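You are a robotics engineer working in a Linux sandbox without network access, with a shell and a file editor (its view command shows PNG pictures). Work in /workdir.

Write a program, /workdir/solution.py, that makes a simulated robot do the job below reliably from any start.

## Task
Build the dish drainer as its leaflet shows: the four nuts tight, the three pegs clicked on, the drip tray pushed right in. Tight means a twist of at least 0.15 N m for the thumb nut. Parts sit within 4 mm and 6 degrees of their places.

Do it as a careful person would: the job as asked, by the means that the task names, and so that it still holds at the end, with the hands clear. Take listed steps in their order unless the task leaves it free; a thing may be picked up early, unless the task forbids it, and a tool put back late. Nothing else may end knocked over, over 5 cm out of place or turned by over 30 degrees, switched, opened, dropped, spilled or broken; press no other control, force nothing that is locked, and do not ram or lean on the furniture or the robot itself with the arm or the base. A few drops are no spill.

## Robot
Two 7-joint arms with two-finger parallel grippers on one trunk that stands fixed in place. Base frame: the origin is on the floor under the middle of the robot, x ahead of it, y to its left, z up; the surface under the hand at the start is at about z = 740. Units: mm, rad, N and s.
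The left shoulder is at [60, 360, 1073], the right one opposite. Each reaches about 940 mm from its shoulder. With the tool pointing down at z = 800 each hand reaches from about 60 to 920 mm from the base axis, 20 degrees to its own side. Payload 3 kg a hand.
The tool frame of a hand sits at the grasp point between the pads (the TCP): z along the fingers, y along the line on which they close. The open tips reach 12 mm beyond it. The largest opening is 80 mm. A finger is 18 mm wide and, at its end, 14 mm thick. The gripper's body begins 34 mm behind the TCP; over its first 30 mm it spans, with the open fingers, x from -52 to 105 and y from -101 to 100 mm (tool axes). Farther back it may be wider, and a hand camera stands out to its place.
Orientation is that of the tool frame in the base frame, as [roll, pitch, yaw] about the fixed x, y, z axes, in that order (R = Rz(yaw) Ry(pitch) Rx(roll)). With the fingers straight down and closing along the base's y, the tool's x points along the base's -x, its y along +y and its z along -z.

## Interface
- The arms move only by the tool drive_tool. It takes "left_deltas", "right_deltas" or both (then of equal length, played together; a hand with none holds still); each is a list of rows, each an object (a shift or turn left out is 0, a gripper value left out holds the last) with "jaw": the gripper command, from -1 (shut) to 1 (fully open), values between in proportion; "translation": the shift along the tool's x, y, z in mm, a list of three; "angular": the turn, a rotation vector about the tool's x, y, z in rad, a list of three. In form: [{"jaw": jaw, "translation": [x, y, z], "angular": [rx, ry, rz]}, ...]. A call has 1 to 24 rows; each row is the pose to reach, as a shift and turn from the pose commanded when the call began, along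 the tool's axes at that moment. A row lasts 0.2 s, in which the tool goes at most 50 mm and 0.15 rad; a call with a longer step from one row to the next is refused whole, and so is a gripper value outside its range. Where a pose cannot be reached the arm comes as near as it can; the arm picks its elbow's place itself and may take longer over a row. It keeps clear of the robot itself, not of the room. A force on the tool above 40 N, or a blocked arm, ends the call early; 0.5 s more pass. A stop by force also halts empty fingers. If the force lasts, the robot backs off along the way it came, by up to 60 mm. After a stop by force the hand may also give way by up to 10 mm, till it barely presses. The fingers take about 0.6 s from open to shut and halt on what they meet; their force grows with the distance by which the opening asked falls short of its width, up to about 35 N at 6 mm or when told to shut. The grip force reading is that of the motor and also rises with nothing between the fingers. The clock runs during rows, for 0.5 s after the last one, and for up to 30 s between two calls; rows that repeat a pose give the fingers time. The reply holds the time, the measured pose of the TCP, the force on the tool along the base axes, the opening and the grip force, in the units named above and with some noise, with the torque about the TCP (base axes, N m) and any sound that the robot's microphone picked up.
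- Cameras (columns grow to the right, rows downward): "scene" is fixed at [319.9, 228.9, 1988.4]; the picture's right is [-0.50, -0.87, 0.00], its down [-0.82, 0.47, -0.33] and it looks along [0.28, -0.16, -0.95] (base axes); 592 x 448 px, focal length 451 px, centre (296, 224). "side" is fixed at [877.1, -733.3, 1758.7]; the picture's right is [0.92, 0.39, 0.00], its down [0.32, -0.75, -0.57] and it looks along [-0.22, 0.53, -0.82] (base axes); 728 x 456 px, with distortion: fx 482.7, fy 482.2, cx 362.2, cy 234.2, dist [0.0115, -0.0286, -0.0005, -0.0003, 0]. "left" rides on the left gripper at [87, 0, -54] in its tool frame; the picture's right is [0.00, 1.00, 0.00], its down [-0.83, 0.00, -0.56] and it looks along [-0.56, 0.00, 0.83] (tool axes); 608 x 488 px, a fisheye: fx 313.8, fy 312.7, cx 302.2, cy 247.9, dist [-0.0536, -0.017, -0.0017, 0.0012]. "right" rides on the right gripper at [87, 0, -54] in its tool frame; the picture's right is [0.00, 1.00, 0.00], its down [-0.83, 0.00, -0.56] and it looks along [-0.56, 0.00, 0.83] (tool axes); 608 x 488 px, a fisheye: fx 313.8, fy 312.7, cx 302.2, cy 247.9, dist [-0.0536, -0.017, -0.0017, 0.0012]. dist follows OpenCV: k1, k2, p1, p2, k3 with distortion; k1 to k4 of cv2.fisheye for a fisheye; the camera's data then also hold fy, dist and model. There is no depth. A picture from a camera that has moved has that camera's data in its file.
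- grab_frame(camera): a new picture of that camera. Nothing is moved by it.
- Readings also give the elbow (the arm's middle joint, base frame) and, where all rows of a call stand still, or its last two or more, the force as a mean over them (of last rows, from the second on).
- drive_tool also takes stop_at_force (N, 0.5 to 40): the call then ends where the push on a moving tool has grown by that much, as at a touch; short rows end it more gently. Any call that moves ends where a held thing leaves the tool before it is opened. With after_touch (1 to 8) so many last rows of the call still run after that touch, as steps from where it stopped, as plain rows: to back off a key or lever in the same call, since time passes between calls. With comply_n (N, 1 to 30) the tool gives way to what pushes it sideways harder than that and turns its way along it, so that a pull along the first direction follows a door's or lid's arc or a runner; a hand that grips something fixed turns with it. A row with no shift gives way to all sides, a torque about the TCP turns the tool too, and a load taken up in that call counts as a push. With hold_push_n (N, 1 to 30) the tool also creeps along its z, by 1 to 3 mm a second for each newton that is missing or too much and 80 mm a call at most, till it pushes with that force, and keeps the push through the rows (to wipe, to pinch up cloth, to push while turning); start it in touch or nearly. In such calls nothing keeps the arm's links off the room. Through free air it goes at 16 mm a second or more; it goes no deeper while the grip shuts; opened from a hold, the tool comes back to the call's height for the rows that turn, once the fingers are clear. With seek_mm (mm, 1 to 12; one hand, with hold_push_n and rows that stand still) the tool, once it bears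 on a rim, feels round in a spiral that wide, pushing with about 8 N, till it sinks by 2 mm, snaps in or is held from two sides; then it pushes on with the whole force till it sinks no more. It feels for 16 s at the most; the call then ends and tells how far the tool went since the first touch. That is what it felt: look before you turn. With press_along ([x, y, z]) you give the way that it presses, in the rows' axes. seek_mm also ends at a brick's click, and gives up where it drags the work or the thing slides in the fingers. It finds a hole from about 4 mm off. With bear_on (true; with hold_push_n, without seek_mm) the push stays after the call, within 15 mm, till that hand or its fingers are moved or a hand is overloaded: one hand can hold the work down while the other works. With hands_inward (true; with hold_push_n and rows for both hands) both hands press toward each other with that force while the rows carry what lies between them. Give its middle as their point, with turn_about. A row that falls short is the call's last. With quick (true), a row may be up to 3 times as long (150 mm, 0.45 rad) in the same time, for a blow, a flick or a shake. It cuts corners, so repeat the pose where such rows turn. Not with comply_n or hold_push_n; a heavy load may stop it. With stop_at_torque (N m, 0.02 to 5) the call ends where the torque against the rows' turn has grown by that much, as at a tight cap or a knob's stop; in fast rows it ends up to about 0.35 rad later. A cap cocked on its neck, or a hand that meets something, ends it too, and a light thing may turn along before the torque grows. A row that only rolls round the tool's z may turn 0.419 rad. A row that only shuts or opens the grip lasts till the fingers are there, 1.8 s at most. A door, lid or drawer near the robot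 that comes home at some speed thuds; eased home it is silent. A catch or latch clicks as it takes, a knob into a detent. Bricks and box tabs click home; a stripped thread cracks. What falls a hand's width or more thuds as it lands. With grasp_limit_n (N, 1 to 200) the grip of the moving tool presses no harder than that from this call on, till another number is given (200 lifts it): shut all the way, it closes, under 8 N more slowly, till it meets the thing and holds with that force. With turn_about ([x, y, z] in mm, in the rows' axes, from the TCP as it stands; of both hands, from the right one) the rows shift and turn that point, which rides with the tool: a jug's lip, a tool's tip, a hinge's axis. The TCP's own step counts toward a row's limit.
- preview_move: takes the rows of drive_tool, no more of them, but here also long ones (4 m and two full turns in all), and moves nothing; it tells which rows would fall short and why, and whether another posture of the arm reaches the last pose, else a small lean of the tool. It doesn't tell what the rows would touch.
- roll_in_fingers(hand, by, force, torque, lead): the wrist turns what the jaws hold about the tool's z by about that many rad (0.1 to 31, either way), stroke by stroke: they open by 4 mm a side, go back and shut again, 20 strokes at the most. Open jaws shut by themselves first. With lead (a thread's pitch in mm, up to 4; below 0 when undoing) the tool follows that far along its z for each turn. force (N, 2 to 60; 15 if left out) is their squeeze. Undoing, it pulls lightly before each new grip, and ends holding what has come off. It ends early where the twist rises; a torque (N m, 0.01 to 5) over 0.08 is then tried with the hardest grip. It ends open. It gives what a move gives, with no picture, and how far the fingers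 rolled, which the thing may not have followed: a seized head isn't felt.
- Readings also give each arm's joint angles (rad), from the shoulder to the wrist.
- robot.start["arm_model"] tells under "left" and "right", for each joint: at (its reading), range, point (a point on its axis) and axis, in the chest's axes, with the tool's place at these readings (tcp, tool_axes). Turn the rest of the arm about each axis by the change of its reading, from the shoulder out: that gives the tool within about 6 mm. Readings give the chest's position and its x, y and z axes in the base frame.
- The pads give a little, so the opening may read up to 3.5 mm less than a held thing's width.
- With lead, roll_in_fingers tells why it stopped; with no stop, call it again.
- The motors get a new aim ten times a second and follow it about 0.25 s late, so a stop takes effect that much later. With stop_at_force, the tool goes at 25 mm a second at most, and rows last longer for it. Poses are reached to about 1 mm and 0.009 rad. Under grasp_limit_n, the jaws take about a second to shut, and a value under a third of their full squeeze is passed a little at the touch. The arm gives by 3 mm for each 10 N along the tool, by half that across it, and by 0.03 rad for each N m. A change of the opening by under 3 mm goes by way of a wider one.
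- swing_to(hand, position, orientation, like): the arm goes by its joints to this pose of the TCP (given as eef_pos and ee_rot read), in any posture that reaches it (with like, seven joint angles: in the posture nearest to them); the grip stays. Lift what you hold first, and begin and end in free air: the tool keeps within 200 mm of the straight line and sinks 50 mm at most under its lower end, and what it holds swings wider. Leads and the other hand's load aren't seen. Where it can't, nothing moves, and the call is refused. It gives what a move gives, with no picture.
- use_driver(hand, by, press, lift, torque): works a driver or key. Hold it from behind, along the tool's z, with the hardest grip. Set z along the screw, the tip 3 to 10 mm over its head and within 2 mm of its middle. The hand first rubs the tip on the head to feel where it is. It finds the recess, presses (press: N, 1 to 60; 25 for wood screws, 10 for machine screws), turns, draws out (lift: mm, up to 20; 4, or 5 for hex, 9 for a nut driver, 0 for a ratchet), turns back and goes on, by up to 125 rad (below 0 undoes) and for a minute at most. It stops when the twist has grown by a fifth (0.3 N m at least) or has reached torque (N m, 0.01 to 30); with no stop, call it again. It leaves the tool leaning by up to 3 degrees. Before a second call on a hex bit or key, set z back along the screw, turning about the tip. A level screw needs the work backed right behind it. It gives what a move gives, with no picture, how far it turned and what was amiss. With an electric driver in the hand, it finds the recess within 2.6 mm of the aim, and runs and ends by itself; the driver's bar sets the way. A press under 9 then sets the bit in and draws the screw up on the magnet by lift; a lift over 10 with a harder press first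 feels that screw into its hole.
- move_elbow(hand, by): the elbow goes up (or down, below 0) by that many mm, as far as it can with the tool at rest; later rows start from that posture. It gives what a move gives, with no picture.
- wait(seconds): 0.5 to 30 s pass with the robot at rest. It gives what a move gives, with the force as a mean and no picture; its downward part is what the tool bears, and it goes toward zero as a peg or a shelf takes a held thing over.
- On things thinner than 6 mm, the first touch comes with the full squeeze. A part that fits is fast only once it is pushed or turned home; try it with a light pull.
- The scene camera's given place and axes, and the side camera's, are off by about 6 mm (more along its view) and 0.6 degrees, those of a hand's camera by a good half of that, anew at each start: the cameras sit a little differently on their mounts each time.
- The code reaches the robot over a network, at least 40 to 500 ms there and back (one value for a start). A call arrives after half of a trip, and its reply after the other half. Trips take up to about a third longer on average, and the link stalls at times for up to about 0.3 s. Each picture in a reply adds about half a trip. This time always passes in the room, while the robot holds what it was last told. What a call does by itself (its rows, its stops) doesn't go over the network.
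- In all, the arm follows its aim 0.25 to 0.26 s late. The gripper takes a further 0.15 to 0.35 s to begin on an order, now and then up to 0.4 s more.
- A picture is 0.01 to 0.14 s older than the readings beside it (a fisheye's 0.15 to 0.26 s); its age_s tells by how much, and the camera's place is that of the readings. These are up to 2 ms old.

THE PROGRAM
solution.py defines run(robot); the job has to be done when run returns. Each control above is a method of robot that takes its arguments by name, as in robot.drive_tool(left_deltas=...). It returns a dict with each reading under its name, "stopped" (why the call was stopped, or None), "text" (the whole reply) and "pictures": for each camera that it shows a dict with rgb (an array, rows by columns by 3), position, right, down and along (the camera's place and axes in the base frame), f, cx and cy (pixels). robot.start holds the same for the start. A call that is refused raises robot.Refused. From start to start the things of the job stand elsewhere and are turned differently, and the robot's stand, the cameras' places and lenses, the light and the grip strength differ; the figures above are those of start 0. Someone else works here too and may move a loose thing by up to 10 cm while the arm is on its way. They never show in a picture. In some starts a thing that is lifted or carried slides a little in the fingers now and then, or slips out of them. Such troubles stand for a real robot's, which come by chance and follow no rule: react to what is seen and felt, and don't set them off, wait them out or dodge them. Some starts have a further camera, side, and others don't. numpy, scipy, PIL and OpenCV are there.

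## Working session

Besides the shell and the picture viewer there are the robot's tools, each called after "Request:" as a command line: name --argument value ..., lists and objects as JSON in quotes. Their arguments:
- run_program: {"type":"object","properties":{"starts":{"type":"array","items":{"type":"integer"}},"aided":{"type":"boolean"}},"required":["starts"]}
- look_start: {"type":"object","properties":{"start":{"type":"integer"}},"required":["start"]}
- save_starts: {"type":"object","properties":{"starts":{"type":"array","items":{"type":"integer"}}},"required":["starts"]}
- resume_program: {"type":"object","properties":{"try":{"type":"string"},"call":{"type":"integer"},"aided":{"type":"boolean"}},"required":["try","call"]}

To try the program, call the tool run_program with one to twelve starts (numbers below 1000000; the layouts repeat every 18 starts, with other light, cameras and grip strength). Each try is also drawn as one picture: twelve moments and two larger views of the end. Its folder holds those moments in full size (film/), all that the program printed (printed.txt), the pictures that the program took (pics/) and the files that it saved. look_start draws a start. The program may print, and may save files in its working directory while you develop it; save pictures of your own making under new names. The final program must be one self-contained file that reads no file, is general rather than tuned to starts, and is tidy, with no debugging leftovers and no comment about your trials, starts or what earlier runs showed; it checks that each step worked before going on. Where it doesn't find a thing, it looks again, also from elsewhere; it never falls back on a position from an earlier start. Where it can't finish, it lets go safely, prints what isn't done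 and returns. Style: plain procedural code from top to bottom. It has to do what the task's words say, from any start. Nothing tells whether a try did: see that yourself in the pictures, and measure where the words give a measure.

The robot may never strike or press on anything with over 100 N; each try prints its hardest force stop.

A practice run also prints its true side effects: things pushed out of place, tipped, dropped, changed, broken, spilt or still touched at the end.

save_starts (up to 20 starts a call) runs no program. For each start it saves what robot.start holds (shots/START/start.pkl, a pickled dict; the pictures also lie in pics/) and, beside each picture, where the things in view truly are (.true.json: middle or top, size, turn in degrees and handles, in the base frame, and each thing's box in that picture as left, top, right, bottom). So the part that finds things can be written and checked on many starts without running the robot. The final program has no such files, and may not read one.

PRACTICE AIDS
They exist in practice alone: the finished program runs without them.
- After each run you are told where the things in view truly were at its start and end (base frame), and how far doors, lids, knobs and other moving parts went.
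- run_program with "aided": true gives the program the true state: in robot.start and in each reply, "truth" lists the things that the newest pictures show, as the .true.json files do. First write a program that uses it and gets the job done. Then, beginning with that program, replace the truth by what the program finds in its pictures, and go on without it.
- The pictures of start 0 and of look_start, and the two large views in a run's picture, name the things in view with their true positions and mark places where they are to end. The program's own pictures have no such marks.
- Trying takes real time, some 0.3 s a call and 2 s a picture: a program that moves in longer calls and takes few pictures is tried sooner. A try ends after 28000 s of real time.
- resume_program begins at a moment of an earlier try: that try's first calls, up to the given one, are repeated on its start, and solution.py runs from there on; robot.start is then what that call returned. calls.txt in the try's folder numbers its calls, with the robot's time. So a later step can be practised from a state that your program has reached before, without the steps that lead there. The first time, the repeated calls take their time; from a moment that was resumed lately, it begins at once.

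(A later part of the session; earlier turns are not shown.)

```bash
cd /workdir; cat src/c_arm.py src/c_see.py
```

```text
# ---------------------------------------------------------------- what an arm can reach and what it would touch

def forward(hand, q):
    """The tool poses for these rows of joint angles, with a point and the axis of each joint."""
    arm, start = S['robot'].start['arm_model'][hand], S['robot'].start
    point, axis = np.array(arm['point']), np.array(arm['axis'])
    twist = np.zeros((7, 4, 4))
    twist[:, :3, :3], twist[:, :3, 3] = np.cross(np.eye(3), axis[:, None]), np.cross(point, axis)
    angle = (q - arm['at']).T[:, :, None, None]
    links = np.eye(4) + np.sin(angle) * twist[:, None] + (1 - np.cos(angle)) * (twist @ twist)[:, None]
    T = framed(start['chest position'], start['chest axes'])
    for k in range(7):
        T = links[k] = T @ links[k]
    points = np.einsum('knij,kj->nki', links[..., :3, :3], point) + links[..., :3, 3].transpose(1, 0, 2)
    return T @ framed(arm['tcp'], arm['tool_axes']), points, np.einsum('knij,kj->nki', links[..., :3, :3], axis)


def postures(hand, goals):
    """The joint angles, elbow up, for these tool poses, and how much play (rad) the arm has left in each."""
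    goals = np.asarray(goals)
    low, high = np.transpose(S['robot'].start['arm_model'][hand]['range'])
    low[3] = STRETCHED_ELBOW
    q = np.tile([0, 0.2, 0, 2.0, 0, 1.0, 0], (len(goals), 1))
    centre = (low[6] + high[6]) / 2
    for step in range(16):
        T, points, axes = forward(hand, q)
        error = np.hstack([(goals[:, :3, 3] - T[:, :3, 3]) / 300,
                           Rotation.from_matrix(goals[:, :3, :3] @ T[:, :3, :3].transpose(0, 2, 1)).as_rotvec()])
        if step == 0:
            out = goals[:, :3, 3] - points[:, 0]
            q[:, 0] = np.arctan2(out[:, 1], out[:, 0]) * axes[:, 0, 2]
            q[:, 6] = (error[:, 5] - q[:, 0] * axes[:, 0, 2]) * axes[:, 6, 2]
            continue
        J = np.concatenate([np.cross(axes, T[:, None, :3, 3] - points) / 300, axes], 2)
        relief = (np.maximum(low + 0.5 - q, 0) - np.maximum(q - high + 0.5, 0)) * 0.6 * (6 < step < 13)
        rest = error[..., None] - J.transpose(0, 2, 1) @ relief[..., None]
        change = relief + (J @ np.linalg.solve(J.transpose(0, 2, 1) @ J + 0.001 * np.eye(6), rest))[..., 0]
        q += change / np.maximum(1, np.abs(change).max(1, keepdims=True) / 0.35)
        q[:, 6] = centre + wrap(q[:, 6] - centre, 2 * np.pi)
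    swivel = np.abs(np.sin(q[:, 1]) * np.sin(q[:, 2]))
    play = np.minimum(np.minimum(q - low, high - q).min(1), 0.55 - swivel)
    return q, play - 30 * np.linalg.norm(error, axis=1)


def shoulder(hand):
    return forward(hand, np.zeros((1, 7)))[1][0, 0]


def cloud(kind):
    """Points all over a part, in its own axes."""
    if kind not in S['clouds']:
        points = []
        for piece in SHAPES[kind]:
            faces = piece[ConvexHull(piece).simplices]
            steps = np.linspace(0, 1, int(np.linalg.norm(np.ptp(piece, axis=0)) / 5) + 2)[:, None, None, None]
            points.append((faces + steps * (np.roll(faces, 1, axis=1) - faces)).reshape(-1, 3))
        points = np.vstack(points)
        S['clouds'][kind] = points[np.unique(np.round(points / 5), axis=0, return_index=True)[1]]
    return S['clouds'][kind]


def points_of(things):
    return np.vstack([np.zeros((0, 3))] + [apply(thing['pose'], cloud(thing['kind'])) for thing in things])


def middle(thing):
    return apply(thing['pose'], MIDDLE[thing['kind']])


def on_map(name, points):
    """The values of one of the table's maps under these points."""
    cells = np.clip(np.round((points[..., :2] - GRID[0, 0]) / CELL).astype(int), 0, np.array(GRID.shape[:2]) - 1)
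    return S[name][cells[..., 0], cells[..., 1]]


def ground(points, margin=0):
    """The height of the table, or of a board that is within the margin, under these points."""
    return S['table'] + BOARD * (on_map('off_boards', points) < margin)


def hand_boxes(width):
    """The fingers (the first four) and the body of a hand as (x0, x1, y0, y1, z0, z1) in the tool's axes."""
    y = width / 2
    return np.array([(-9, 9, y, y + 15, -7, 12), (-9, 9, -y - 15, -y, -7, 12),
                     (-11, 11, y + 5, y + 25, -34, -7), (-11, 11, -y - 25, -y - 5, -34, -7),
                     (-21, 21, -102, 102, -50, -34), (-32, 32, -102, 102, -100, -50), (-52, -20, -25, 25, -76, -40),
                     (75, 110, -22, 22, -80, -44), (20, 100, -15, 15, -110, -65), (-50, 50, -50, 50, -265, -100)], float)


def gap_to_boxes(points, boxes):
    outside = np.maximum(np.maximum(boxes[:, None, ::2] - points, points - boxes[:, None, 1::2]), 0)
    return np.sqrt(np.einsum('bpk,bpk->bp', outside, outside).min(initial=1e6))


def trial(hand, poses, width, things, load=None):
    """For each tool pose: the play left to the arm, the least gap that the arm and its load keep to
    these things, the table, its own foot and the idle hand, and how far the hand sticks out of the room known to be free."""
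    q, play = postures(hand, poses)
    joints = forward(hand, q)[1]
    points, boxes, home = points_of(things), hand_boxes(width), shoulder(hand)
    body = np.vstack([block(*box) for box in boxes[4:]])
    tips = np.vstack([block(*box) for box in boxes[:2]])
    gap, out = np.zeros(len(q)), np.zeros(len(q))
    for k in np.flatnonzero(play > -0.2):
        T = poses[k]
        own, corners, ends = apply(inv(T), points), apply(T, body), apply(T, tips)
        forearm = joints[k, 5] + np.outer([0, 0.25, 0.5], joints[k, 3] - joints[k, 5])
        gaps = [gap_to_boxes(own[(np.abs(own - [20, 0, -120]) < [140, 140, 180]).all(1)], boxes),
                cdist(forearm, points).min(initial=1e3) - 70, forearm[:, 2].min() - 70 - S['table'],
                (corners[:, 2] - ground(corners, 20)).min(), 5 * (ends[:, 2] - ground(ends, -8)).min(),
                np.linalg.norm((corners - home)[:, :2], axis=1).min() - ARM_FOOT,
                np.linalg.norm(joints[k, 5, :2] - PARKED[:2] * [1, -SIDE[hand]]) - 240]
        if load:
            bounds = np.stack([cloud(load['kind']).min(0), cloud(load['kind']).max(0)], 1).ravel()
            gaps.append(gap_to_boxes(apply(load['grip'], own), bounds[None]))
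            corners = np.vstack([corners, apply(T @ inv(load['grip']), block(*bounds))])
        gap[k], out[k] = min(gaps), on_map('off_room', corners).max()
    return play, gap, out


def effort(hand, poses, width, things, load=None):
    """For each tool pose, how awkward it is to work there: 0 if easy, infinite if it can't be done."""
    play, gap, out = trial(hand, poses, width, things, load)
    beyond = np.maximum(-SIDE[hand] * np.asarray(poses)[:, 1, 3] - 100, 0)
    cost = 6 * np.maximum(0.35 - play, 0) + 3 * np.maximum(1 - gap / 20, 0) ** 2 + out / 20 + beyond / 150
    return np.where((play > 0.05) & (gap > 2), cost, np.inf)

# ---------------------------------------------------------------- cameras

def eye(pic):
    """Where the camera is, and its axes as rows, with the correction found for its mount."""
    fix = S['mount'][pic['hand']]
    return pic['position'] + fix[:3] @ pic['axes'], cv2.Rodrigues(-fix[3:])[0] @ pic['axes']


def lens(pic, q):
    """The pixels of points given in the camera's axes."""
    r = np.hypot(q[..., 0], q[..., 1]) + 1e-9
    theta = np.minimum(np.arctan2(r, q[..., 2]), 1.45)
    scale = theta * np.polyval([*pic['dist'][::-1], 1], theta * theta) / r
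    return np.stack([q[..., 0] * scale * pic['f'] + pic['cx'], q[..., 1] * scale * pic['fy'] + pic['cy']], -1)


def project(pic, points):
    centre, axes = eye(pic)
    return lens(pic, (points - centre) @ axes.T)


def sample(image, pixels):
    flat = np.asarray(pixels, np.float32).reshape(-1, 2)
    grid = np.vstack([flat, np.zeros((1000 - len(flat) % 1000, 2), np.float32)]).reshape(-1, 1000, 2)
    values = cv2.remap(image, grid, None, cv2.INTER_LINEAR)
    return values.reshape(-1, *image.shape[2:])[:len(flat)].reshape(pixels.shape[:-1] + image.shape[2:])


def outline(pic, pieces, T, gap=3.0):
    """Points along the silhouette of each piece (in the part's axes), their pixels and outward
    normals, the piece that each belongs to, and the mask of all pieces."""
    own = np.vstack(pieces)
    rays = apply(T, own) - eye(pic)[0]
    rays /= np.linalg.norm(rays, axis=1)[:, None]
    starts = np.cumsum([0] + [len(piece) for piece in pieces])
    ahead = np.add.reduceat(rays, starts[:-1])
    ahead /= np.linalg.norm(ahead, axis=1)[:, None]
    across = np.cross(ahead, [0.6, 0.8, 0.001])
    across /= np.linalg.norm(across, axis=1)[:, None]
    owner = np.repeat(np.arange(len(pieces)), np.diff(starts))
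    depth = np.maximum((rays * ahead[owner]).sum(1), 0.02)
    flat = np.stack([(rays * axis[owner]).sum(1) / depth for axis in (across, np.cross(ahead, across))], 1)
    flat = (flat * 1000).astype(np.float32)
    hulls = [cv2.convexHull(flat[a:b], returnPoints=False)[:, 0] + a for a, b in zip(starts, starts[1:])]
    first = np.concatenate(hulls)
    second = np.concatenate([np.append(hull[1:], hull[0]) for hull in hulls])
    length = np.linalg.norm(rays[first] - rays[second], axis=1) * pic['f']
    count = np.maximum(1, np.round(length / gap)).astype(int)
    edge = np.repeat(np.arange(len(first)), count)
    nth = np.arange(len(edge)) - np.repeat(np.cumsum(count) - count, count)
    step = ((own[second] - own[first]) / count[:, None])[edge]
    points = own[first[edge]] + (nth[:, None] + 0.5) * step
    pixels, corners = project(pic, apply(T, points)), project(pic, apply(T, points - step / 2))
    along = (pixels - corners) / (np.linalg.norm(pixels - corners, axis=1)[:, None] + 1e-12)
    piece = owner[first[edge]]
    mask = np.zeros(pic['rgb'].shape[:2], np.uint8)
    for polygon in np.split(np.round(corners * 16).astype(np.int32), np.flatnonzero(np.diff(piece)) + 1):
        cv2.fillPoly(mask, [polygon], 255, cv2.LINE_8, 4)
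    return {'point': points, 'pixel': pixels, 'normal': np.stack([along[:, 1], -along[:, 0]], 1),
            'piece': piece, 'weight': (length / count / gap)[edge]}, mask


def finger_pieces(width):
    pieces = []
    for s in (-1, 1):
        y = width / 2
        pieces += [block(-9, 9, s * y, s * (y + 15), -7, 12.5),
                   np.vstack([block(-9, 9, s * (y + 8), s * (y + 15), -7, -6), block(-11, 11, s * (y + 12), s * (y + 27), -36, -21)])]
    return pieces


def picture(hand):
    """A picture of this hand's camera, with the tool's pose and the part of it that shows the room."""
    return prepared(hand, S['robot'].grab_frame(camera=hand)['pictures'][hand], S['reading'])


def prepared(hand, pic, reading):
    u, _, vt = np.linalg.svd(np.array([pic['right'], pic['down'], pic['along']], float))
    pic = dict(pic, hand=hand, axes=u @ vt, tool=tool(hand, reading), width=reading[hand + '_gripper_width'])
    smooth = cv2.GaussianBlur(pic['rgb'].astype(np.float32), (0, 0), 0.6)
    red, green, blue = cv2.split(smooth)
    light = smooth.max(2)
    level = max(np.percentile(light[60:-110, 100:-100], 80), 30)
    pic['dark'] = 1 - light / level
    pic['teal'] = ((green + blue) / 2 - red) / level
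    pic['blue'] = np.log((blue + 5) / (red + 5))
    pic['any'] = smooth / level
    free = np.zeros(light.shape, np.uint8)
    cv2.circle(free, (round(pic['cx']), round(pic['cy'])), round(0.98 * pic['f']), 255, -1)
    free[outline(pic, finger_pieces(pic['width']) + [block(-20, 20, -102, 102, -45, -33)], pic['tool'], 8)[1] > 0] = 0
    free[round(pic['cy'] + 0.66 * pic['f']):] = 0
    margin = 2 if S['calibrated'] else 16
    pic['free'] = cv2.erode(free, np.ones((2 * margin + 1,) * 2, np.uint8), borderValue=0)
    return pic


def unhidden(pics, subject):
    """The pictures without the places where another thing stands in front of this one."""
    result = []
    for pic in pics:
        camera, hidden = eye(pic)[0], np.zeros_like(pic['free'])
        for thing in S['things']:
            nearer = np.linalg.norm(middle(thing) - camera) < np.linalg.norm(middle(subject) - camera)
            if thing is not subject and nearer and shows(pic, points_of([thing])).any():
                hidden |= outline(pic, SHAPES[thing['kind']], thing['pose'], 8)[1]
        result.append(dict(pic, free=pic['free'] & ~cv2.dilate(hidden, np.ones((5, 5), np.uint8))))
    return result


def shows(pic, points):
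    return sample(pic['free'], project(pic, points)) > 250


# ---------------------------------------------------------------- fitting a part's outline to pictures

COLOUR = {'frame': ('dark', 0.05), 'basket': ('dark', 0.05), 'nut': ('dark', 0.05), 'cup': ('teal', 0.03),
          'peg': ('teal', 0.03), 'tray': ('blue', 0.02), 'post': ('any', 0.05)}
ON_TABLE, LEVEL, ANY_WAY = (0, 1, 5), (0, 1, 2, 5), (0, 1, 2, 3, 4, 5)


def edges(image, pixels, normals, reach):
    """How far along each normal the nearest strong fall of the image lies, and how steep it is."""
    offsets = np.arange(-reach - 1, reach + 1.01, 0.5)
    line = pixels[:, None] + offsets[None, :, None] * normals[:, None]
    side = (normals[:, ::-1] * [-1, 1])[:, None]
    profile = sum(sample(image, line + s * side) for s in (-1, 0, 1)) / 3
    fall = profile[:, :-2] - profile[:, 2:]
    if fall.ndim == 3:
        fall = np.linalg.norm(fall, axis=2)
    inner = fall[:, 1:-1]
    score = inner * (inner >= fall[:, :-2]) * (inner > fall[:, 2:]) * np.exp(-0.8 * (offsets[2:-2] / reach) ** 2)
    best, row = score.argmax(1), np.arange(len(pixels))
    a, b, c = fall[row, best], fall[row, best + 1], fall[row, best + 2]
    vertex = np.clip(0.25 * (a - c) / np.minimum(a - 2 * b + c, -1e-6), -0.25, 0.25)
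    return offsets[best + 2] + vertex, b * (score.max(1) > 0)


def matches(pic, kind, T, reach, pieces=None):
    """The visible outline points of a part, with the edge that each finds in the picture."""
    line, mask = outline(pic, SHAPES[kind], T)
    clear = sample(pic['free'], line['pixel']) > 250
    for gap in (2.0, 3.5):
        clear &= sample(mask, line['pixel'] + gap * line['normal']) < 30
    if pieces is not None:
        clear &= np.isin(line['piece'], pieces)
    line = {key: value[clear] for key, value in line.items()}
    colour, least = COLOUR[kind]
    offset, steep = edges(pic[colour], line['pixel'], line['normal'], reach) if clear.any() else (np.zeros(0),) * 2
    return dict(line, offset=offset, found=steep > least)


def agreement(pics, kind, T, slack=1.3, least=12):
    """The share of a part's visible outline (counted as no less than so many points) that the
    pictures show in that very place, to within so many pixels."""
    lines = [matches(pic, kind, T, slack + 1.2) for pic in pics]
    good = sum(line['weight'] @ (line['found'] & (np.abs(line['offset']) < slack)) for line in lines)
    return good / max(sum(line['weight'].sum() for line in lines), least)


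def fit(pics, kind, T, free=ANY_WAY, reaches=(4, 2.5, 2), pieces=None, mounts=(), stiffness=0.0):
    """Moves a part along and about the free base axes until its outline lies on the pictures' edges.
    The camera mounts of the hands named are corrected with it."""
    T = T.copy()
    size = 7 + 6 * len(mounts)
    active = list(free) + list(range(6, size))
    moved = np.zeros(size)
    for reach in reaches:
        pivot = apply(T, MIDDLE[kind])
        rows, errors, weights = [], [], []
        for pic in pics:
            line = matches(pic, kind, T, reach, pieces)
            line = {key: value[line['found']] for key, value in line.items()}
            centre, axes = eye(pic)
            world = apply(T, line['point'])
            q = (world - centre) @ axes.T
            slope = np.stack([((lens(pic, q + 0.01 * e) - line['pixel']) * line['normal']).sum(1) * 100 for e in np.eye(3)], 1)
            row = np.zeros((len(q), size))
            row[:, :3], row[:, 3:6], row[:, 6] = slope @ axes, np.cross(world - pivot, slope @ axes), 1
            if pic['hand'] in mounts:
                k = 7 + 6 * mounts.index(pic['hand'])
                row[:, k:k + 3], row[:, k + 3:k + 6] = -slope, -np.cross(q, slope)
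            rows.append(row[:, active])
            errors.append(line['offset'])
            weights.append(line['weight'])
        J, error, weight = np.vstack(rows), np.concatenate(errors), np.concatenate(weights)
        if len(error) < 10:
            break
        damping = np.array([0.01] * 3 + [10] * 3 + [5] + ([0.1] * 3 + [2e4] * 3) * len(mounts))[active]
        spring = stiffness * np.array([1] * 3 + [2500] * 3 + [0] * (size - 6))[active]
        x = np.zeros(len(active))
        for scale in reach * np.array([1, 0.6, 0.4, 0.3, 0.25, 0.25]):
            w = weight / (1 + ((error - J @ x) / scale) ** 2)
            x = np.linalg.solve(J.T @ (w[:, None] * J) + np.diag(damping + spring), J.T @ (w * error) - spring * moved[active])
        step = np.zeros(size)
        step[active] = x
        moved += step
        T = shift(*pivot + step[:3]) @ turn(*np.degrees(step[3:6])) @ shift(*-pivot) @ T
        for k, hand in enumerate(mounts):
            S['mount'][hand] = S['mount'][hand] + step[7 + 6 * k:13 + 6 * k]
    return T
```

```bash
cd /workdir; cat src/d_move.py
```

```text
# ---------------------------------------------------------------- moving the hands

CAMERA = np.array([86.5, 0.0, -53.7])
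GAZE = np.array([-0.562, 0.0, 0.827])


def tool(hand, reading=None):
    reading = reading or S['reading']
    T = shift(*reading[hand + '_eef_pos'])
    T[:3, :3] = Rotation.from_euler('xyz', reading[hand + '_ee_rot']).as_matrix()
    return T


def force(hand):
    return np.array(S['reading'].get(hand + '_mean force') or S['reading'][hand + '_wrist_force'])


def opening(hand):
    return S['reading'][hand + '_gripper_width']


def others(*excepted):
    return [thing for thing in S['things'] if not any(thing is other for other in excepted)]


def aim(hand):
    """The pose last commanded, unless the arm has ended up elsewhere."""
    far, angle = apart(S['aim'][hand], tool(hand))
    return S['aim'][hand] if far < 1.8 and angle < 0.8 else tool(hand)


def call(name, **arguments):
    """Runs one of the robot's controls and keeps track of what the hands hold.  Tells why it stopped, or None."""
    try:
        S['reading'] = getattr(S['robot'], name)(**arguments)
    except S['robot'].Refused as refusal:
        raise Trouble('a move was refused: %s' % refusal)
    stopped, load = S['reading']['stopped'], S['load']
    if load:
        load['pose'] = tool(S['hand']) @ inv(load['grip'])
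        if opening(S['hand']) < load['style']['narrow'] / 3:
            S['load'], load['lost'] = None, True
            raise Trouble('the %s slipped out of the fingers' % load['kind'])
    return stopped


def drive(hand, poses, width=None, **options):
    """One call of drive_tool through these poses.  Tells why it stopped, or None."""
    start = aim(hand)
    rows, last = [], np.zeros(3)
    for T in poses:
        angular = rotvec(inv(start) @ T)
        if angular @ last < 0 and np.linalg.norm(last) > 2:
            angular -= 2 * np.pi * unit(angular)
        rows.append({'translation': spot(inv(start) @ T).tolist(), 'angular': angular.tolist()})
        last = angular
    if width is not None:
        rows = [dict(row, jaw=float(np.clip(width / 40 - 1, -1, 1))) for row in rows]
    stopped = call('drive_tool', **{hand + '_deltas': rows}, **options)
    S['aim'][hand] = tool(hand) if stopped or 'hold_push_n' in options or 'comply_n' in options else poses[-1]
    return stopped


def follow(hand, poses, width=None, **options):
    """Drives through any number of poses.  Tells why it stopped, or None."""
    for k in range(0, len(poses), 24):
        stopped = drive(hand, poses[k:k + 24], width, **options)
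        if stopped:
            return stopped
    return None


def move(hand, *goals, stride=45.0, swing=8.0, width=None, rest=0, **options):
    """Goes in straight lines through the goals.  Tells why it stopped, or None."""
    poses = [T for a, b in zip((aim(hand),) + goals, goals) for T in resampled([a, b], stride, swing, True)]
    return follow(hand, poses + [goals[-1]] * rest, width, **options)


def route(hand, goal):
    """Tool poses that lead round by the joints to the goal, well over everything in between."""
    start, load = aim(hand), S['load']
    q = np.array([S['reading'][hand + '_joint angles'], postures(hand, [goal])[0][0]])
    count = int(max(apart(start, goal)[0] / 25, np.abs(q[1] - q[0]).max() / 0.12)) + 4
    share = np.linspace(0, 1, count + 1)
    poses = forward(hand, q[0] + np.outer(share, q[1] - q[0]))[0]
    poses = [between(start @ inv(poses[0]) @ T, goal @ inv(poses[-1]) @ T, s) for T, s in zip(poses, share)]
    home = shoulder(hand)[:2]
    radius = np.interp(share, [0, 1], [np.linalg.norm(spot(T)[:2] - home) for T in (start, goal)])
    track = np.array([home + r * unit(spot(T)[:2] - home) for T, r in zip(poses, radius)])
    aside = np.outer(np.sin(np.pi * share) ** 0.7, unit((track[-1] - track[0] + 1e-6)[::-1] * [1, -1]))
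    height = np.interp(share, [0, 1], [start[2, 3], goal[2, 3]])
    scene = max(opening(hand), 40), others(load), load
    _, gap, out = trial(hand, [start, goal], *scene)
    wanted, allowed = min(25, *gap) - 2, out.max() + 5
    hang = max(12, start[2, 3] - points_of([load])[:, 2].min()) if load else 12
    safe = S['table'] + 135 + hang if apart(start, goal)[0] > 60 else 0
    best = (np.inf, None)
    for top in sorted(np.arange(height.min(), max(CEILING, height.min()) + 1, 25), key=lambda z: (z < safe, abs(z - safe))):
        for detour in (0, 70, -70, 140, -140):
            path = [placed(T, [*xy, max(z, top)]) for T, xy, z in zip(poses, track + detour * aside, height)]
            path = resampled([start] + path + [goal], 15, 8)
            play, gap, out = trial(hand, path, *scene)
            fault = max(wanted - gap.min(), 0) + 300 * max(0.03 - play[2:-2].min(initial=1), 0)
            if fault == 0 and out.max() <= allowed:
                return path
            if fault < max(wanted - 2, 5):
                best = min(best, (fault + max(out.max() - allowed, 0) / 5, path), key=lambda item: item[0])
    if best[1] is None:
        raise Trouble('there is no free way for the %s hand' % hand)
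    return best[1]


def resampled(path, stride, swing, gentle=False):
    """A path as even steps of at most this shift and turn; if gentle, with shorter ones at its ends."""
    length = np.cumsum([0] + [max(np.divide(apart(a, b), (stride, swing))) + 1e-6 for a, b in zip(path, path[1:])])
    count = int(length[-1]) + 1
    speed = np.array([0.25, 0.6] + [1.0] * (count - 1) + [0.6, 0.25]) if gentle and count > 1 else np.ones(count)
    where = np.interp(np.cumsum(speed) / speed.sum() * length[-1], length, np.arange(len(path)))
    index = np.minimum(where.astype(int), len(path) - 2)
    return [between(path[k], path[k + 1], at - k) for k, at in zip(index, where)]


def travel(hand, goal, width=None):
    """Brings the hand, with what it holds, through free air to the goal; the other one makes room first."""
    if S['hand'] != hand:
        park()
        S['hand'] = hand
    pace = (25, 4.5) if S['load'] and S['load']['kind'] in ('frame', 'basket', 'tray') else (45, 8)
    poses = resampled([aim(hand)] + route(hand, goal), *pace, True) + [goal]
    for leg in np.array_split(poses, (len(poses) + 23) // 24):
        stopped = drive(hand, leg, width)
        raise_elbow(hand)
        if stopped:
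            break
    if apart(tool(hand), goal)[0] > 8 or apart(tool(hand), goal)[1] > 4:
        raise Trouble('the %s hand did not get to its place (%s)' % (hand, stopped))


def raise_elbow(hand):
    """Brings back an elbow that has swung out sideways."""
    elbow = forward(hand, postures(hand, [tool(hand)])[0])[1][0, 3]
    miss = elbow - S['reading'][hand + '_elbow']
    if np.linalg.norm(miss) > 50:
        call('move_elbow', hand=hand, by=float(max(miss[2], 0) + 10))


def park():
    travel(S['hand'], placed(pointing(0), PARKED * [1, SIDE[S['hand']], 1]))


def settle(hand, goal, point=(0, 0, 0), within=0.6, tries=4):
    """Corrects the arm until this point of the tool is where the goal puts it."""
    for attempt in range(tries):
        now = tool(hand)
        miss = apply(goal, point) - apply(now, point)
        if apart(now, goal)[1] > 0.8 and attempt < 2:
            target = goal @ inv(now) @ aim(hand)
        elif np.linalg.norm(miss * [1, 1, 0.5]) > within:
            target = shift(*miss * (0.7 if np.linalg.norm(miss) < 1.5 else 1)) @ aim(hand)
        else:
            return
        move(hand, target, stride=10, swing=3, rest=2)


def grip(hand, width, **options):
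    drive(hand, [aim(hand)] * 3, width, **options)
    return opening(hand)


def looking(target, distance, yaw, pitch=0.0):
    """The tool pose from which its camera has the target in the middle of the picture."""
    T = pointing(yaw, pitch)
    return placed(T, np.asarray(target, float) - apply(T, CAMERA + distance * GAZE))


def in_sight(camera, target, things):
    """Whether none of these things is near the line from the camera to the target."""
    points = points_of(things) - target
    along = np.clip(points @ unit(camera - target), 25, np.linalg.norm(camera - target))
    return np.linalg.norm(points - np.outer(along, unit(camera - target)), axis=1).min(initial=99) > 14


def hand_for(point):
    return S['hand'] if S['load'] or abs(point[1]) < 150 else 'left' if point[1] > 0 else 'right'


def views(target, distance, subject=None, pitches=(0, 0), hand=None):
    """Pictures of a point, each from a free place on another side of it."""
    hand, load, pics = hand or hand_for(target), S['load'], []
    options = np.array([(distance * far, yaw, tilt) for far in (1, 1.35, 1.8) for yaw in range(0, 360, 20)
                        for tilt in (-25, -12, 0, 12, 25, 38)])
    poses = np.array([looking(target, *option) for option in options])
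    q, play = postures(hand, poses)
    usable = np.flatnonzero((play > 0.1) & (poses[:, 2, 3] > S['floor']) & (poses[:, 2, 3] < CEILING))
    base = 4 * np.maximum(0.3 - play, 0) + 4 * np.maximum(-0.3 - q[:, 1], 0) + 1.5 * options[:, 0] / distance
    _, gap, out = trial(hand, poses[usable], 80, others(load), load)
    base[usable] += out / 20 + [2.5 * (not in_sight(apply(T, CAMERA), target, others(load, subject))) for T in poses[usable]]
    usable = usable[gap > 20]
    if not len(usable):
        raise Trouble('the %s hand finds no place to look from' % hand)
    for pitch in pitches:
        cost = base + 0.2 * np.abs(q - S['reading'][hand + '_joint angles']).sum(1) + np.abs(options[:, 2] - pitch) / 25
        for pic in pics:
            cost += 3 * np.maximum(poses[:, :2, 1] @ pic['tool'][:2, 1], 0) ** 2
            cost += 50 * np.maximum(poses[:, :3, :3] @ GAZE @ pic['axes'][2] - 0.8, 0)
        travel(hand, poses[usable[cost[usable].argmin()]], None if load else 80)
        pics.append(picture(hand))
    return pics
```

```bash
cd /workdir; cat src/e_find.py
```

```text
# ---------------------------------------------------------------- finding parts anywhere on the table

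SLICES = {'frame': [FRAME_RIM], 'basket': [BASKET_RIM], 'tray': [12], 'cup': [15, 55, 95], 'peg': [12], 'nut': [10],
          'post': range(45, 146, 20)}
DISTANCE = {'frame': 270, 'basket': 260, 'tray': 250, 'cup': 200, 'post': 190, 'peg': 160, 'nut': 140}
LOOKOUTS = [(400, 400, 0, -15), (680, 420, -60, -10), (580, 130, 75, -12), (380, 100, -10, 0)]  # x, y, yaw, pitch
SURE = 0.55  # the share of its outline by which a part counts as seen


def blurred(image, mm):
    return cv2.GaussianBlur(np.asarray(image, np.float32), (0, 0), mm / CELL)


def area(*outlines):
    """A map of the convex hulls of these sets of points."""
    mask = np.zeros(GRID.shape[:2], np.uint8)
    for points in outlines:
        cells = np.round((points[:, :2] - GRID[0, 0]) / CELL).astype(np.int32)
        cv2.fillConvexPoly(mask, cv2.convexHull(cells[:, ::-1].copy()), 1)
    return mask > 0


def distance_from(mask):
    return np.minimum(cv2.distanceTransform((~mask).astype(np.uint8), cv2.DIST_L2, 5), 1e4) * CELL


def footprints(things):
    return area(*[points_of([thing]) for thing in things])


def from_above(pic, image, height, aside=0.0):
    """What an image shows at this height (and so far aside), as a map of the table, and how well it sees each cell."""
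    out = GRID[::3, ::3] - eye(pic)[0][:2]
    across = out[..., ::-1] * [1, -1] / (np.linalg.norm(out, axis=2, keepdims=True) + 1e-6)
    points = np.dstack([GRID[::3, ::3] + aside * across, np.full(out.shape[:2], height)])
    coarse = np.dstack([project(pic, points), np.sum((points - eye(pic)[0]) ** 2, 2)]).astype(np.float32)
    fine = cv2.warpAffine(coarse, np.eye(2, 3) * 3, GRID.shape[1::-1], borderMode=cv2.BORDER_REPLICATE)
    return sample(image, fine[..., :2]), (sample(pic['free'], fine[..., :2]) > 250) * np.minimum(1e5 / fine[..., 2], 1.5)


def upright_edges(pic):
    """An image of the edges that point at the spot under the camera."""
    out = np.dstack(np.indices(pic['free'].shape)[::-1]) - project(pic, eye(pic)[0] - [0, 0, 100])
    out /= np.linalg.norm(out, axis=2, keepdims=True) + 1e-6
    down, right = np.gradient(cv2.GaussianBlur(pic['any'], (0, 0), 0.7), axis=(0, 1))
    across = np.linalg.norm(right * out[..., 1:] - down * out[..., :1], axis=2)
    along = np.linalg.norm(right * out[..., :1] + down * out[..., 1:], axis=2)
    return cv2.dilate(np.clip((across - 3 * along) / 0.025, 0, 1).astype(np.float32), np.ones((3, 3)))


def evidence(pic, kind):
    """A map of how much a picture speaks for such a part, and the weight of each cell."""
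    heights = S['table'] + BOARD / 2 + np.array(SLICES[kind])
    if kind == 'post':
        image = upright_edges(pic)
        shown, weight = np.moveaxis([[from_above(pic, image, z, aside) for z in heights] for aside in (-7.2, 7.2)], 2, 0)
        return ((shown * weight).sum(1) / (weight.sum(1) + 1e-6)).min(0) - 0.3, weight.mean((0, 1))
    shown, weight = np.moveaxis([from_above(pic, pic[COLOUR[kind][0]], z) for z in heights], 1, 0)
    if kind == 'tray':
        shown = np.clip(shown - S['neutral'][pic['hand']], -0.02, 0.12)
    if kind in ('cup', 'peg'):
        shown = np.log(np.clip(shown, 0.02, 0.2) / 0.02)
    return shown.mean(0), weight.min(0)


def likeness(pics, kind):
    """For each cell of the map, how much it looks like the place of such a part, and at which yaw."""
    shown, weight = np.moveaxis([evidence(pic, kind) for pic in pics], 1, 0)
    image = np.float32((shown * weight).sum(0) / (weight.sum(0) + (1 if kind == 'post' else 0.01)))
    if kind in ('post', 'cup'):
        return image if kind == 'post' else blurred(image, 25), np.zeros(image.shape)
    size = int(np.abs(cloud(kind)[:, :2]).max() / CELL * 1.2) + 16
    scores, yaws = [], np.arange(0, 360, 4 if SYMMETRY[kind] == 1 else 360)
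    for yaw in yaws:
        shape = np.zeros((2 * size + 1,) * 2, np.uint8)
        for piece in SHAPES[kind]:
            if piece[:, 2].min() <= SLICES[kind][0] <= piece[:, 2].max():
                corners = (apply(turn(z=yaw), piece)[:, 1::-1] / CELL + size) * 16
                cv2.fillConvexPoly(shape, cv2.convexHull(corners.astype(np.int32)), 1, cv2.LINE_8, 4)
        kernel = blurred(shape, 2.5) - blurred(shape, 10)
        scores.append(cv2.filter2D(image, -1, kernel / np.abs(kernel).sum()))
    return np.max(scores, 0), yaws[np.argmax(scores, 0)]


def candidates(pics, kind, region):
    """The places in the region that look like such a part and hold no known thing, the likeliest first."""
    score, yaw = likeness(pics, kind)
    feet = np.min([np.linalg.norm(GRID - shoulder(hand)[:2], axis=2) for hand in SIDE], 0) < ARM_FOOT + 70
    score = np.where(region & ~feet, score, -np.inf)
    while score.max() > -np.inf:
        score[distance_from(footprints(others(S['load']))) < 8] = -np.inf
        cell = np.unravel_index(score.argmax(), score.shape)
        yield shift(*GRID[cell], ground(GRID[cell])) @ turn(z=yaw[cell])
        score[np.linalg.norm(GRID - GRID[cell], axis=2) < (22 if kind in ('post', 'peg', 'nut') else 50)] = -np.inf


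def rests(kind, guess):
    """Ways in which a part may rest about where the guess has it, in groups, the likeliest first."""
    centre = apply(guess, MIDDLE[kind])
    upright = shift(*centre[:2], max(ground(centre), points_of([{'kind': kind, 'pose': guess}])[:, 2].min()))
    yield [guess]
    if SYMMETRY[kind] == 1:
        yield [guess @ turn(z=180)]
        return
    yield [upright @ turn(z=yaw) for yaw in range(0, 360 // SYMMETRY[kind], 30)]
    half = MIDDLE[kind][2]
    for tilt, height in [(90, np.abs(cloud(kind)[:, 0]).max())] + [(30, 13), (180, half)] * (kind == 'nut'):
        yield [raised(upright, height) @ turn(z=yaw) @ turn(y=tilt) @ shift(z=-half) for yaw in range(0, 360, 30 if tilt < 180 else 360)]


def pose_near(pics, kind, guess, enough=0.85):
    """The pose near the guess that fits the pictures best, and the share of its outline that they show."""
    best = (0.0, guess)
    for group in rests(kind, guess):
        for T in group:
            T = fit(pics, kind, fit(pics, kind, T, (0, 1, 2), (12, 7)), ANY_WAY, (8, 5, 3, 2, 2))
            best = max(best, (agreement(pics, kind, T) - 0.04 * (lean(T) > 45), T), key=lambda item: item[0])
        if best[0] > enough:
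            break
    share, T = best
    if kind == 'post' and lean(T) < 6:
        T = fit(pics, kind, placed(T, [*spot(T)[:2], S['table'] + BOARD]), (0, 1, 3, 4, 5))
    if kind in ('nut', 'peg') and lean(T) < 6:
        T = fit(pics, kind, shift(*spot(T)), (0, 1, 2))
        for level in S['table'], S['table'] + BOARD:
            if abs(T[2, 3] - level) < 3:
                T = fit(pics, kind, placed(T, [*spot(T)[:2], level]), (0, 1))
    return T, share


def stands_free(thing):
    """Whether a part rests on the table or on a board, and in no known thing's place."""
    height = points_of([thing])[:, 2].min() - S['table']
    return -6 < height < BOARD + 6 and not footprints(others(S['load']))[area(middle(thing)[None])].any()


def showing(pics, point):
    """The nearest of the pictures that show a point."""
    near = sorted((pic for pic in pics if shows(pic, point)), key=lambda pic: np.linalg.norm(eye(pic)[0] - point))
    return [pic for pic in near[:5] if np.linalg.norm(eye(pic)[0] - point) < 520]


def search(kind, number, pics, region):
    """Finds so many more parts of a kind in a region, with a closer look where the pictures leave a doubt."""
    found, visited = [], []
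    for _ in range(4):
        doubts = []
        for guess in candidates(pics, kind, region):
            thing = {'kind': kind, 'pose': guess}
            near = unhidden(showing(pics, middle(thing)), thing)
            rays = np.array([unit(eye(pic)[0] - middle(thing)) for pic in near]).reshape(-1, 3)
            if (rays @ rays.T).min(initial=1) < (0.97 if any(apart(guess, T)[0] < 30 for T in visited) else 0.88):
                thing['pose'], share = pose_near(near, kind, guess, 0.7)
                if share > (0.8 if doubts else SURE) and stands_free(thing):
                    S['things'].append(thing)
                    found.append(thing)
                    if len(found) == number:
                        return found
                    continue
            if all(apart(guess, other)[0] > 30 for other in visited):
                doubts.append(guess)
            if len(doubts) == 2:
                break
        visited += doubts[:1]
        if doubts:
            pics += views(apply(doubts[0], MIDDLE[kind]), 260, pitches=(0, 12))
    raise Trouble('a %s is nowhere to be seen' % kind)


def look_round():
    """Pictures of the whole table, from both hands."""
    pics = []
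    for hand, side in SIDE.items():
        for x, y, yaw, pitch in LOOKOUTS:
            T = pointing(side * yaw, pitch)
            travel(hand, placed(T, [x, side * y, 1080] - apply(T, CAMERA)), 80)
            pics.append(picture(hand))
    return pics


def calibrate(pics):
    """Finds the frame, and from it how the hand cameras really sit on their mounts."""
    thick = [k for k, piece in enumerate(SHAPES['frame']) if len(piece) > 16 or piece[:, 2].min() > FRAME_RIM - 3]
    T = next(candidates(pics, 'frame', np.ones(GRID.shape[:2], bool)))
    T = fit(showing(pics, spot(T)), 'frame', T, ON_TABLE, (12, 8), thick)
    for hand in ('left', 'right'):
        pics += views(apply(T, [20, 0, 40]), DISTANCE['frame'], pitches=(25, 0, -25), hand=hand)
    near = [pic for pic in pics if shows(pic, apply(T, MIDDLE['frame']))]
    T = fit(near, 'frame', T, LEVEL, (12, 8, 6), thick, tuple(SIDE))
    T = fit(near, 'frame', T, LEVEL, (4, 3, 2, 2), None, tuple(SIDE))
    for hand in SIDE:
        if sum(agreement([pic], 'frame', T) > 0.8 for pic in near if pic['hand'] == hand) < 3:
            raise Trouble('the frame is not seen well enough')
    S.update(calibrated=True, table=T[2, 3], frame={'kind': 'frame', 'pose': T})
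    S['things'].append(S['frame'])


def map_table(pics):
    """Maps the boards on which the parts are laid out, the table between them, and the free room over it."""
    S['neutral'] = {hand: np.median(np.concatenate([pic['blue'][pic['free'] > 0] for pic in pics if pic['hand'] == hand]))
                    for hand in SIDE}
    shown, weight = np.moveaxis([from_above(pic, np.float32(pic['blue'] < S['neutral'][pic['hand']] - 0.22), S['table'] + BOARD)
                                 for pic in pics], 1, 0)
    tan = np.uint8((shown * weight).sum(0) > 0.45 * weight.sum(0))
    count, labels = cv2.connectedComponents(cv2.morphologyEx(tan, cv2.MORPH_OPEN, np.ones((7, 7), np.uint8)))
    boards = [cv2.boxPoints(cv2.minAreaRect(np.float32(GRID[labels == k])))
              for k in range(1, count) if (labels == k).sum() * CELL ** 2 > 150 ** 2]
    table = area(np.vstack(boards + [points_of([S['frame']])[:, :2]] * (len(boards) < 2)))
    room = (distance_from(table) < 45) | footprints([S['frame']])
    S['off_boards'] = distance_from(area(*boards)) - distance_from(~area(*boards))
    S['off_table'] = distance_from(table) - distance_from(~table)
    S['off_room'] = distance_from(np.maximum.accumulate(room[::-1])[::-1])


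def survey():
    """Finds every part, keeping high up until the tall ones are known."""
    S.update(things=[], floor=S['table'] + 210, calibrated=False, mount={hand: np.zeros(6) for hand in SIDE},
             off_boards=np.full(GRID.shape[:2], 99.0), off_room=np.zeros(GRID.shape[:2]))
    pics = look_round()
    calibrate(pics)
    map_table(pics)
    for kind in ('basket', 'tray', 'cup', 'post', 'peg', 'nut'):
        search(kind, NUMBER[kind], pics, S['off_table'] < 200)
    S['things'] += [{'kind': 'holder', 'pose': post['pose']} for post in loose('post')]
    S['floor'] = S['table']


def loose(*kinds):
    return [thing for thing in S['things'] if thing['kind'] in kinds and 'seat' not in thing]


def mounted(*kinds):
    return [thing for thing in S['things'] if 'seat' in thing and (thing['kind'] in kinds or not kinds)]


def find_again(thing):
    """Searches for a part that is not where it was: first round that place, then all over the table."""
    last = middle(thing)
    before = S['things'] = others(thing)
    try:
        pics = views(np.append(last[:2], S['table'] + 20), 300, pitches=(0, 0, 0))
        try:
            found = search(thing['kind'], 1, pics, np.linalg.norm(GRID - last[:2], axis=2) < 220)
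        except Trouble:
            found = search(thing['kind'], 1, pics + look_round(), S['off_table'] < 200)
        thing['pose'] = found[0]['pose']
        thing.pop('lost', None)
        S['things'] = others(*found)
    finally:
        S['things'].append(thing)


def locate(thing):
    """Looks closely at a part from two sides and notes its pose.  Gives the pictures."""
    for _ in range(3):
        if thing.get('lost'):
            find_again(thing)
        pics = unhidden(views(middle(thing), DISTANCE[thing['kind']], thing), thing)
        T, share = pose_near(pics, thing['kind'], thing['pose'])
        if share > SURE:
            thing['pose'] = T
            return pics
        thing['lost'] = True
    raise Trouble('the %s is not seen well enough' % thing['kind'])


def follow_drainer(pics):
    """Corrects the pose of the frame and of all that is on it.  Tells whether the pictures show it there."""
    top = (mounted('basket') or [S['frame']])[0]
    pics = unhidden(pics, top)
    T = fit(pics, top['kind'], top['pose'], ON_TABLE, (5, 3, 2, 2), stiffness=0.5)
    if agreement(pics, top['kind'], T, least=400) < SURE:
        return False
    change = T @ inv(top['pose'])
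    for thing in [S['frame']] + mounted():
        thing['pose'] = change @ thing['pose']
    return True


def locate_drainer():
    """Looks at the frame with all that is on it, and searches for it if it has been moved."""
    frame = S['frame']
    for _ in range(3):
        pics = views(apply(frame['pose'], [20, 0, 110 if mounted('basket') else 40]), DISTANCE['frame'], frame)
        if follow_drainer(pics):
            return pics
        parts, before = mounted(), frame['pose']
        S['things'] = others(*parts)
        try:
            find_again(frame)
        finally:
            S['things'] += parts
        frame['pose'] = shift(*spot(frame['pose'])[:2], S['table']) @ turn(z=heading(frame['pose']))
        for thing in parts:
            thing['pose'] = frame['pose'] @ inv(before) @ thing['pose']
    raise Trouble('the frame is not seen well enough')
```

```bash
cd /workdir; cat src/f_handle.py
```

```text
# ---------------------------------------------------------------- taking parts and setting them down

STANDOFF = 50.0  # a hand comes to a part, and leaves it, along this much of its own axis


def style(grip, wide, narrow, cost=0.0, roll=0):
    """A way to hold a part: the tool's pose in its axes, the opening before and after, and how much it
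    is disliked.  With a roll the hand comes askew, and the part swings into line as the fingers shut."""
    return {'grip': grip, 'reach': grip @ turn(x=roll), 'wide': wide, 'narrow': narrow, 'cost': cost + abs(roll) / 12}


def across(point, back, pitches, wide, narrow, cost=0.0, yaws=(0,), rolls=(0,)):
    """Grips at a point of an upright part, pitched either way, with the tool so far back from there."""
    return [style(shift(*point) @ pointing(yaw, pitch) @ shift(z=-back), wide, narrow, cost + abs(pitch) / 40, roll)
            for pitch in np.union1d(pitches, np.negative(pitches)) for yaw in yaws for roll in rolls]


STYLES = {
    'frame': [style(shift(8.4, 85 * s, FRAME_RIM) @ turn(x=-12 * s) @ shift(z=-14) @ pointing(yaw), 28, 3.5)
              for s in (-1, 1) for yaw in (0, 180)],
    'basket': [style(shift(x, 85 * s, BASKET_RIM) @ turn(x=-7.7 * s) @ shift(z=-10) @ pointing(yaw), 24, 3, cost)
               for x, s, cost in ((25.3, -1, 0), (8.4, 1, 2)) for yaw in (0, 180)],
    'tray': [style(shift(119.5 * s, y, 16.5 + abs(pitch) / 12) @ pointing(90, pitch), 20, 3, abs(y + 30) / 100 + abs(pitch) / 30)
             for s in (-1, 1) for y in (-50, -30, -10) for pitch in (-18, 0, 18)]
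            + [style(shift(x, -83.5, 17) @ pointing(yaw), 18, 3, 0.4 + abs(x) / 100) for x in (-55, 0, 55) for yaw in (0, 180)],
    'cup': [way for y, z in ((0, 88), (-20, 88), (20, 88), (-28, 92), (28, 92))
            for way in across((0, y, z), 0, (0, 12, 19, 26, 38), 76, 56, abs(y) / 50 + (z - 88) / 8, (90,))]
           + [way for x in (0, -11, 11) for way in across((x, 41, 93), 0, (0, 25), 22, 2, 2, (0, 180), (0, -14, 14))],
    'post': across((0, 0, 140), 0, (0, 15, 28, 40), 36, 12) + across((0, 0, 130), 8, (55, 70, 90), 30, 12, 1),
    'peg': across((0, 0, 44), 0, (0, 15, 30), 34, 12) + across((0, 0, 14), 6, (65, 75, 90), 38, 21, 1),
    'nut': across((0, 0, 8.5), 6, (0,), 42, 25) + across((0, 0, 8.5), 6, (15, 30, 45, 60, 75, 90), 40, 25, 1.5)
           + across((0, 0, 8.5), 10, (0, 15, 30, 45), 40, 25, 1.8),
}
# The tray is pushed by its handle with the leading edges of both fingertips.
TRAY_PUSH = [style(shift(*TRAY_HANDLE) @ pointing(yaw, pitch) @ shift(9 * np.sign(pitch), 0, -12), 16, 16)
             for yaw, pitch in ((90, 17), (90, 24), (90, 32), (270, -9), (270, -18), (270, -28))]


def spins(kind):
    """The turns about its own axis that leave a part looking the same."""
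    return np.array([turn(z=360 * k / SYMMETRY[kind]) for k in range(SYMMETRY[kind])])


def plan(thing, paths, styles=None, lifted=True, things=None):
    """The easiest way to grip a part and lead it along one of these paths of poses, or None."""
    kind, things, best = thing['kind'], things or others(thing), {'cost': np.inf}
    routes = np.array([np.array(path) @ spin for path in paths for spin in spins(kind)])
    for way in sorted(styles or STYLES[kind], key=lambda way: way['cost']):
        for hand in SIDE:
            cost = way['cost'] + 0.2 * (hand != S['hand'])
            if cost >= best['cost']:
                continue
            poses = thing['pose'] @ spins(kind) @ way['reach']
            taking = np.max([effort(hand, T, way['wide'], things)
                             for T in (poses, poses @ shift(z=-STANDOFF), raised(poses, lifted * lift(kind)))], 0)
            if cost + taking.min() >= best['cost']:
                continue
            poses = routes @ way['grip']
            leading = effort(hand, poses.reshape(-1, 4, 4), way['wide'], things).reshape(len(routes), -1).max(1)
            inward = spot(S['frame']['pose']) - poses[:, 0, :3, 3]
            leading += 0.25 * (1 + np.sum(poses[:, 0, :3, 0] * inward, 1) / np.linalg.norm(inward, axis=1))
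            cost += taking.min() + leading.min()
            if cost < best['cost']:
                path, spin = divmod(leading.argmin(), SYMMETRY[kind])
                best = {'cost': cost, 'hand': hand, 'style': way, 'from': thing['pose'] @ spins(kind)[taking.argmin()],
                        'path': path, 'spin': spins(kind)[spin]}
    return best if 'hand' in best else None


def lift(kind):
    """How far a part is raised before it is carried anywhere."""
    return max(45, ENTRY[kind] + 25)


def close_on(thing, way):
    """Brings the hand round a part, if that is still where it was seen, and shuts it."""
    hand, kind, wide = way['hand'], thing['kind'], way['style']['wide']
    target = way['from'] @ way['style']['reach']
    travel(hand, target @ shift(z=-STANDOFF), wide)
    pics = unhidden([picture(hand)], thing)
    T = fit(pics, kind, thing['pose'], (0, 1), (5, 3, 2))
    if 'seat' not in thing and (agreement(pics, kind, T, 3.5) < 0.45 or apart(T, thing['pose'])[0] > 3.5):
        raise Trouble('the %s is no longer where it was seen' % kind)
    if move(hand, target, stride=12, rest=1, stop_at_force=8) and apart(tool(hand), target)[0] > 6:
        raise Trouble('the fingers met something on their way to the %s' % kind)
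    if not S['reading']['stopped']:
        settle(hand, target, within=0.5)
    narrow = way['style']['narrow']
    if not max(narrow / 3, narrow - 3) < grip(hand, 0, grasp_limit_n=200) < narrow + 4:
        grip(hand, wide)
        raise Trouble('the fingers did not get the %s' % kind)
    miss = inv(target) @ tool(hand)
    thing.update(pose=way['from'], home=way['from'], style=way['style'],
                 grip=way['style']['grip'] @ shift(*spot(miss) * [1, 0, 1]) @ turn(y=np.degrees(rotvec(miss)[1])))


def take(thing, paths):
    """Picks a part up in such a way that it can go along one of the paths.  Gives that way, or None."""
    locate(thing)
    way = plan(thing, paths)
    if way:
        close_on(thing, way)
        S['load'] = thing
        if move(way['hand'], raised(aim(way['hand']), lift(thing['kind'])), stride=12, rest=1, stop_at_force=20):
            raise Trouble('the %s is caught on something' % thing['kind'])
        regard()
    return way


def regard():
    """Notes how the load really sits in the fingers: it may hang askew or have slid.  Gives the picture."""
    hand, load = S['hand'], S['load']
    kind, pics, T = load['kind'], [picture(hand)], load['pose']
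    share = agreement(pics, kind, T)
    if SYMMETRY[kind] == 1:
        margin, guesses = 0, [(tool(hand) @ turn(x=a) @ inv(load['grip']), ANY_WAY) for a in (0, 5, -5, 10, -10, 15, -15)]
    else:
        margin, guesses = 0.15, [(raised(T, -drop), free) for free in ((2,), ANY_WAY) for drop in (0, 7)]
    for guess, free in guesses:
        guess = fit(pics, kind, guess, free, (10, 6, 4, 3, 2, 2))
        if agreement(pics, kind, guess) > max(share + margin, SURE):
            T, share = guess, agreement(pics, kind, guess)
        if share > 0.8:
            break
    load.update(pose=T, grip=inv(T) @ tool(hand))
    return pics


def height_over(goal):
    return S['load']['pose'][2, 3] - goal[2, 3]


def lower(goal, entry, limit=4):
    """Lets the load down toward its goal until it bears, well aimed from this height on."""
    hand, G = S['hand'], S['load']['grip']
    above = raised(goal, entry + 4) @ G
    if not move(hand, above, stride=8, rest=1, stop_at_force=limit + 1):
        settle(hand, above, spot(inv(G)), within=0.35)
        move(hand, raised(aim(hand), -entry - 8), stride=3, rest=2, stop_at_force=limit)


def sink(goal):
    """Lowers the load into what guides it, feeling round for the opening if need be.  Tells whether it is in."""
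    hand, kind = S['hand'], S['load']['kind']
    lower(goal, ENTRY[kind])
    if height_over(goal) > max(GUIDED[kind], ENTRY[kind] - 8) and height_over(goal) < ENTRY[kind] + 8 and kind != 'basket':
        drive(hand, [aim(hand)] * 2, hold_push_n=5, seek_mm=4, press_along=(-tool(hand)[2, :3]).tolist())
    if height_over(goal) > GUIDED[kind] or kind == 'basket':
        regard()
    return height_over(goal) < GUIDED[kind] and apart(S['load']['pose'], placed(goal, spot(S['load']['pose'])))[1] < (1.5 if kind == 'basket' else 20)


def release():
    """Opens the hand and draws it back."""
    hand, load = S['hand'], S['load']
    S['load'] = None
    grip(hand, load['style']['wide'])
    move(hand, aim(hand) @ shift(z=-STANDOFF), stride=15)


def put_down(goal):
    """Sets the load down where nothing has to fit, or a post into a holder."""
    hand, load = S['hand'], S['load']
    if load['kind'] == 'frame':
        load['grip'] = load['style']['grip']
    travel(hand, raised(goal, lift(load['kind'])) @ load['grip'])
    if load['kind'] == 'frame':
        move(hand, raised(goal, -3) @ load['grip'], stride=6, rest=2, stop_at_force=15)
    elif load['kind'] == 'post':
        sink(goal)
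    else:
        lower(goal, 3)
    release()
    load['pose'] = goal


def free_places(thing):
    """Poses on bare, flat ground in which a small part is out of the way and easy to reach."""
    size = np.linalg.norm((points_of([thing]) - middle(thing))[:, :2], axis=1).max()
    flat = (S['off_boards'] < -size - 5) | (S['off_boards'] > size + 15) & (S['off_table'] < -size)
    site = distance_from(area(*[apply(S['site'], block(*box)) for box in SITE]))
    room = np.minimum(distance_from(footprints(others(thing))), site - 40) - size
    score = np.where(flat & (room > 25), np.minimum(room, 60) - np.linalg.norm(GRID - [540, -300], axis=2) / 10, -np.inf)
    rest = placed(thing['pose'] if lean(thing['pose']) > 60 else turn(z=heading(thing['pose'])), [0, 0, 0])
    rest = shift(*-apply(rest, MIDDLE[thing['kind']])[:2], -apply(rest, cloud(thing['kind']))[:, 2].min()) @ rest
    places = []
    while score.max() > -np.inf and len(places) < 5:
        cell = np.unravel_index(score.argmax(), score.shape)
        places += [shift(*GRID[cell], ground(GRID[cell])) @ turn(z=yaw) @ rest
                   for yaw in (range(0, 360, 45) if lean(rest) > 60 or thing['kind'] == 'cup' else [0])]
        score[np.linalg.norm(GRID - GRID[cell], axis=2) < 50] = -np.inf
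    return places


def set_aside(thing):
    """Moves a nut, a peg or the cup to a free place."""
    places = free_places(thing)
    way = places and take(thing, [[place, raised(place, lift(thing['kind']))] for place in places])
    if not way:
        raise Trouble('the %s cannot be moved to a free place' % thing['kind'])
    put_down(places[way['path']] @ way['spin'])


def hover(base, seat, height):
    """Holds the load this high over its seat on the base, with a fresh look at both.  Gives the seat's pose."""
    hand, load, checked = S['hand'], S['load'], False
    for _ in range(5):
        target = raised(base['pose'] @ seat, height) @ load['grip']
        if apart(tool(hand), target)[0] > 20:
            travel(hand, target)
        else:
            move(hand, target, stride=8, swing=3, rest=2)
        if not follow_drainer(regard()) and not checked:
            checked = locate_drainer()
        far, angle = apart(raised(base['pose'] @ seat, height), load['pose'])
        if far < 3 and angle < 1.5:
            return base['pose'] @ seat
    raise Trouble('the %s cannot be lined up with its place' % load['kind'])
```

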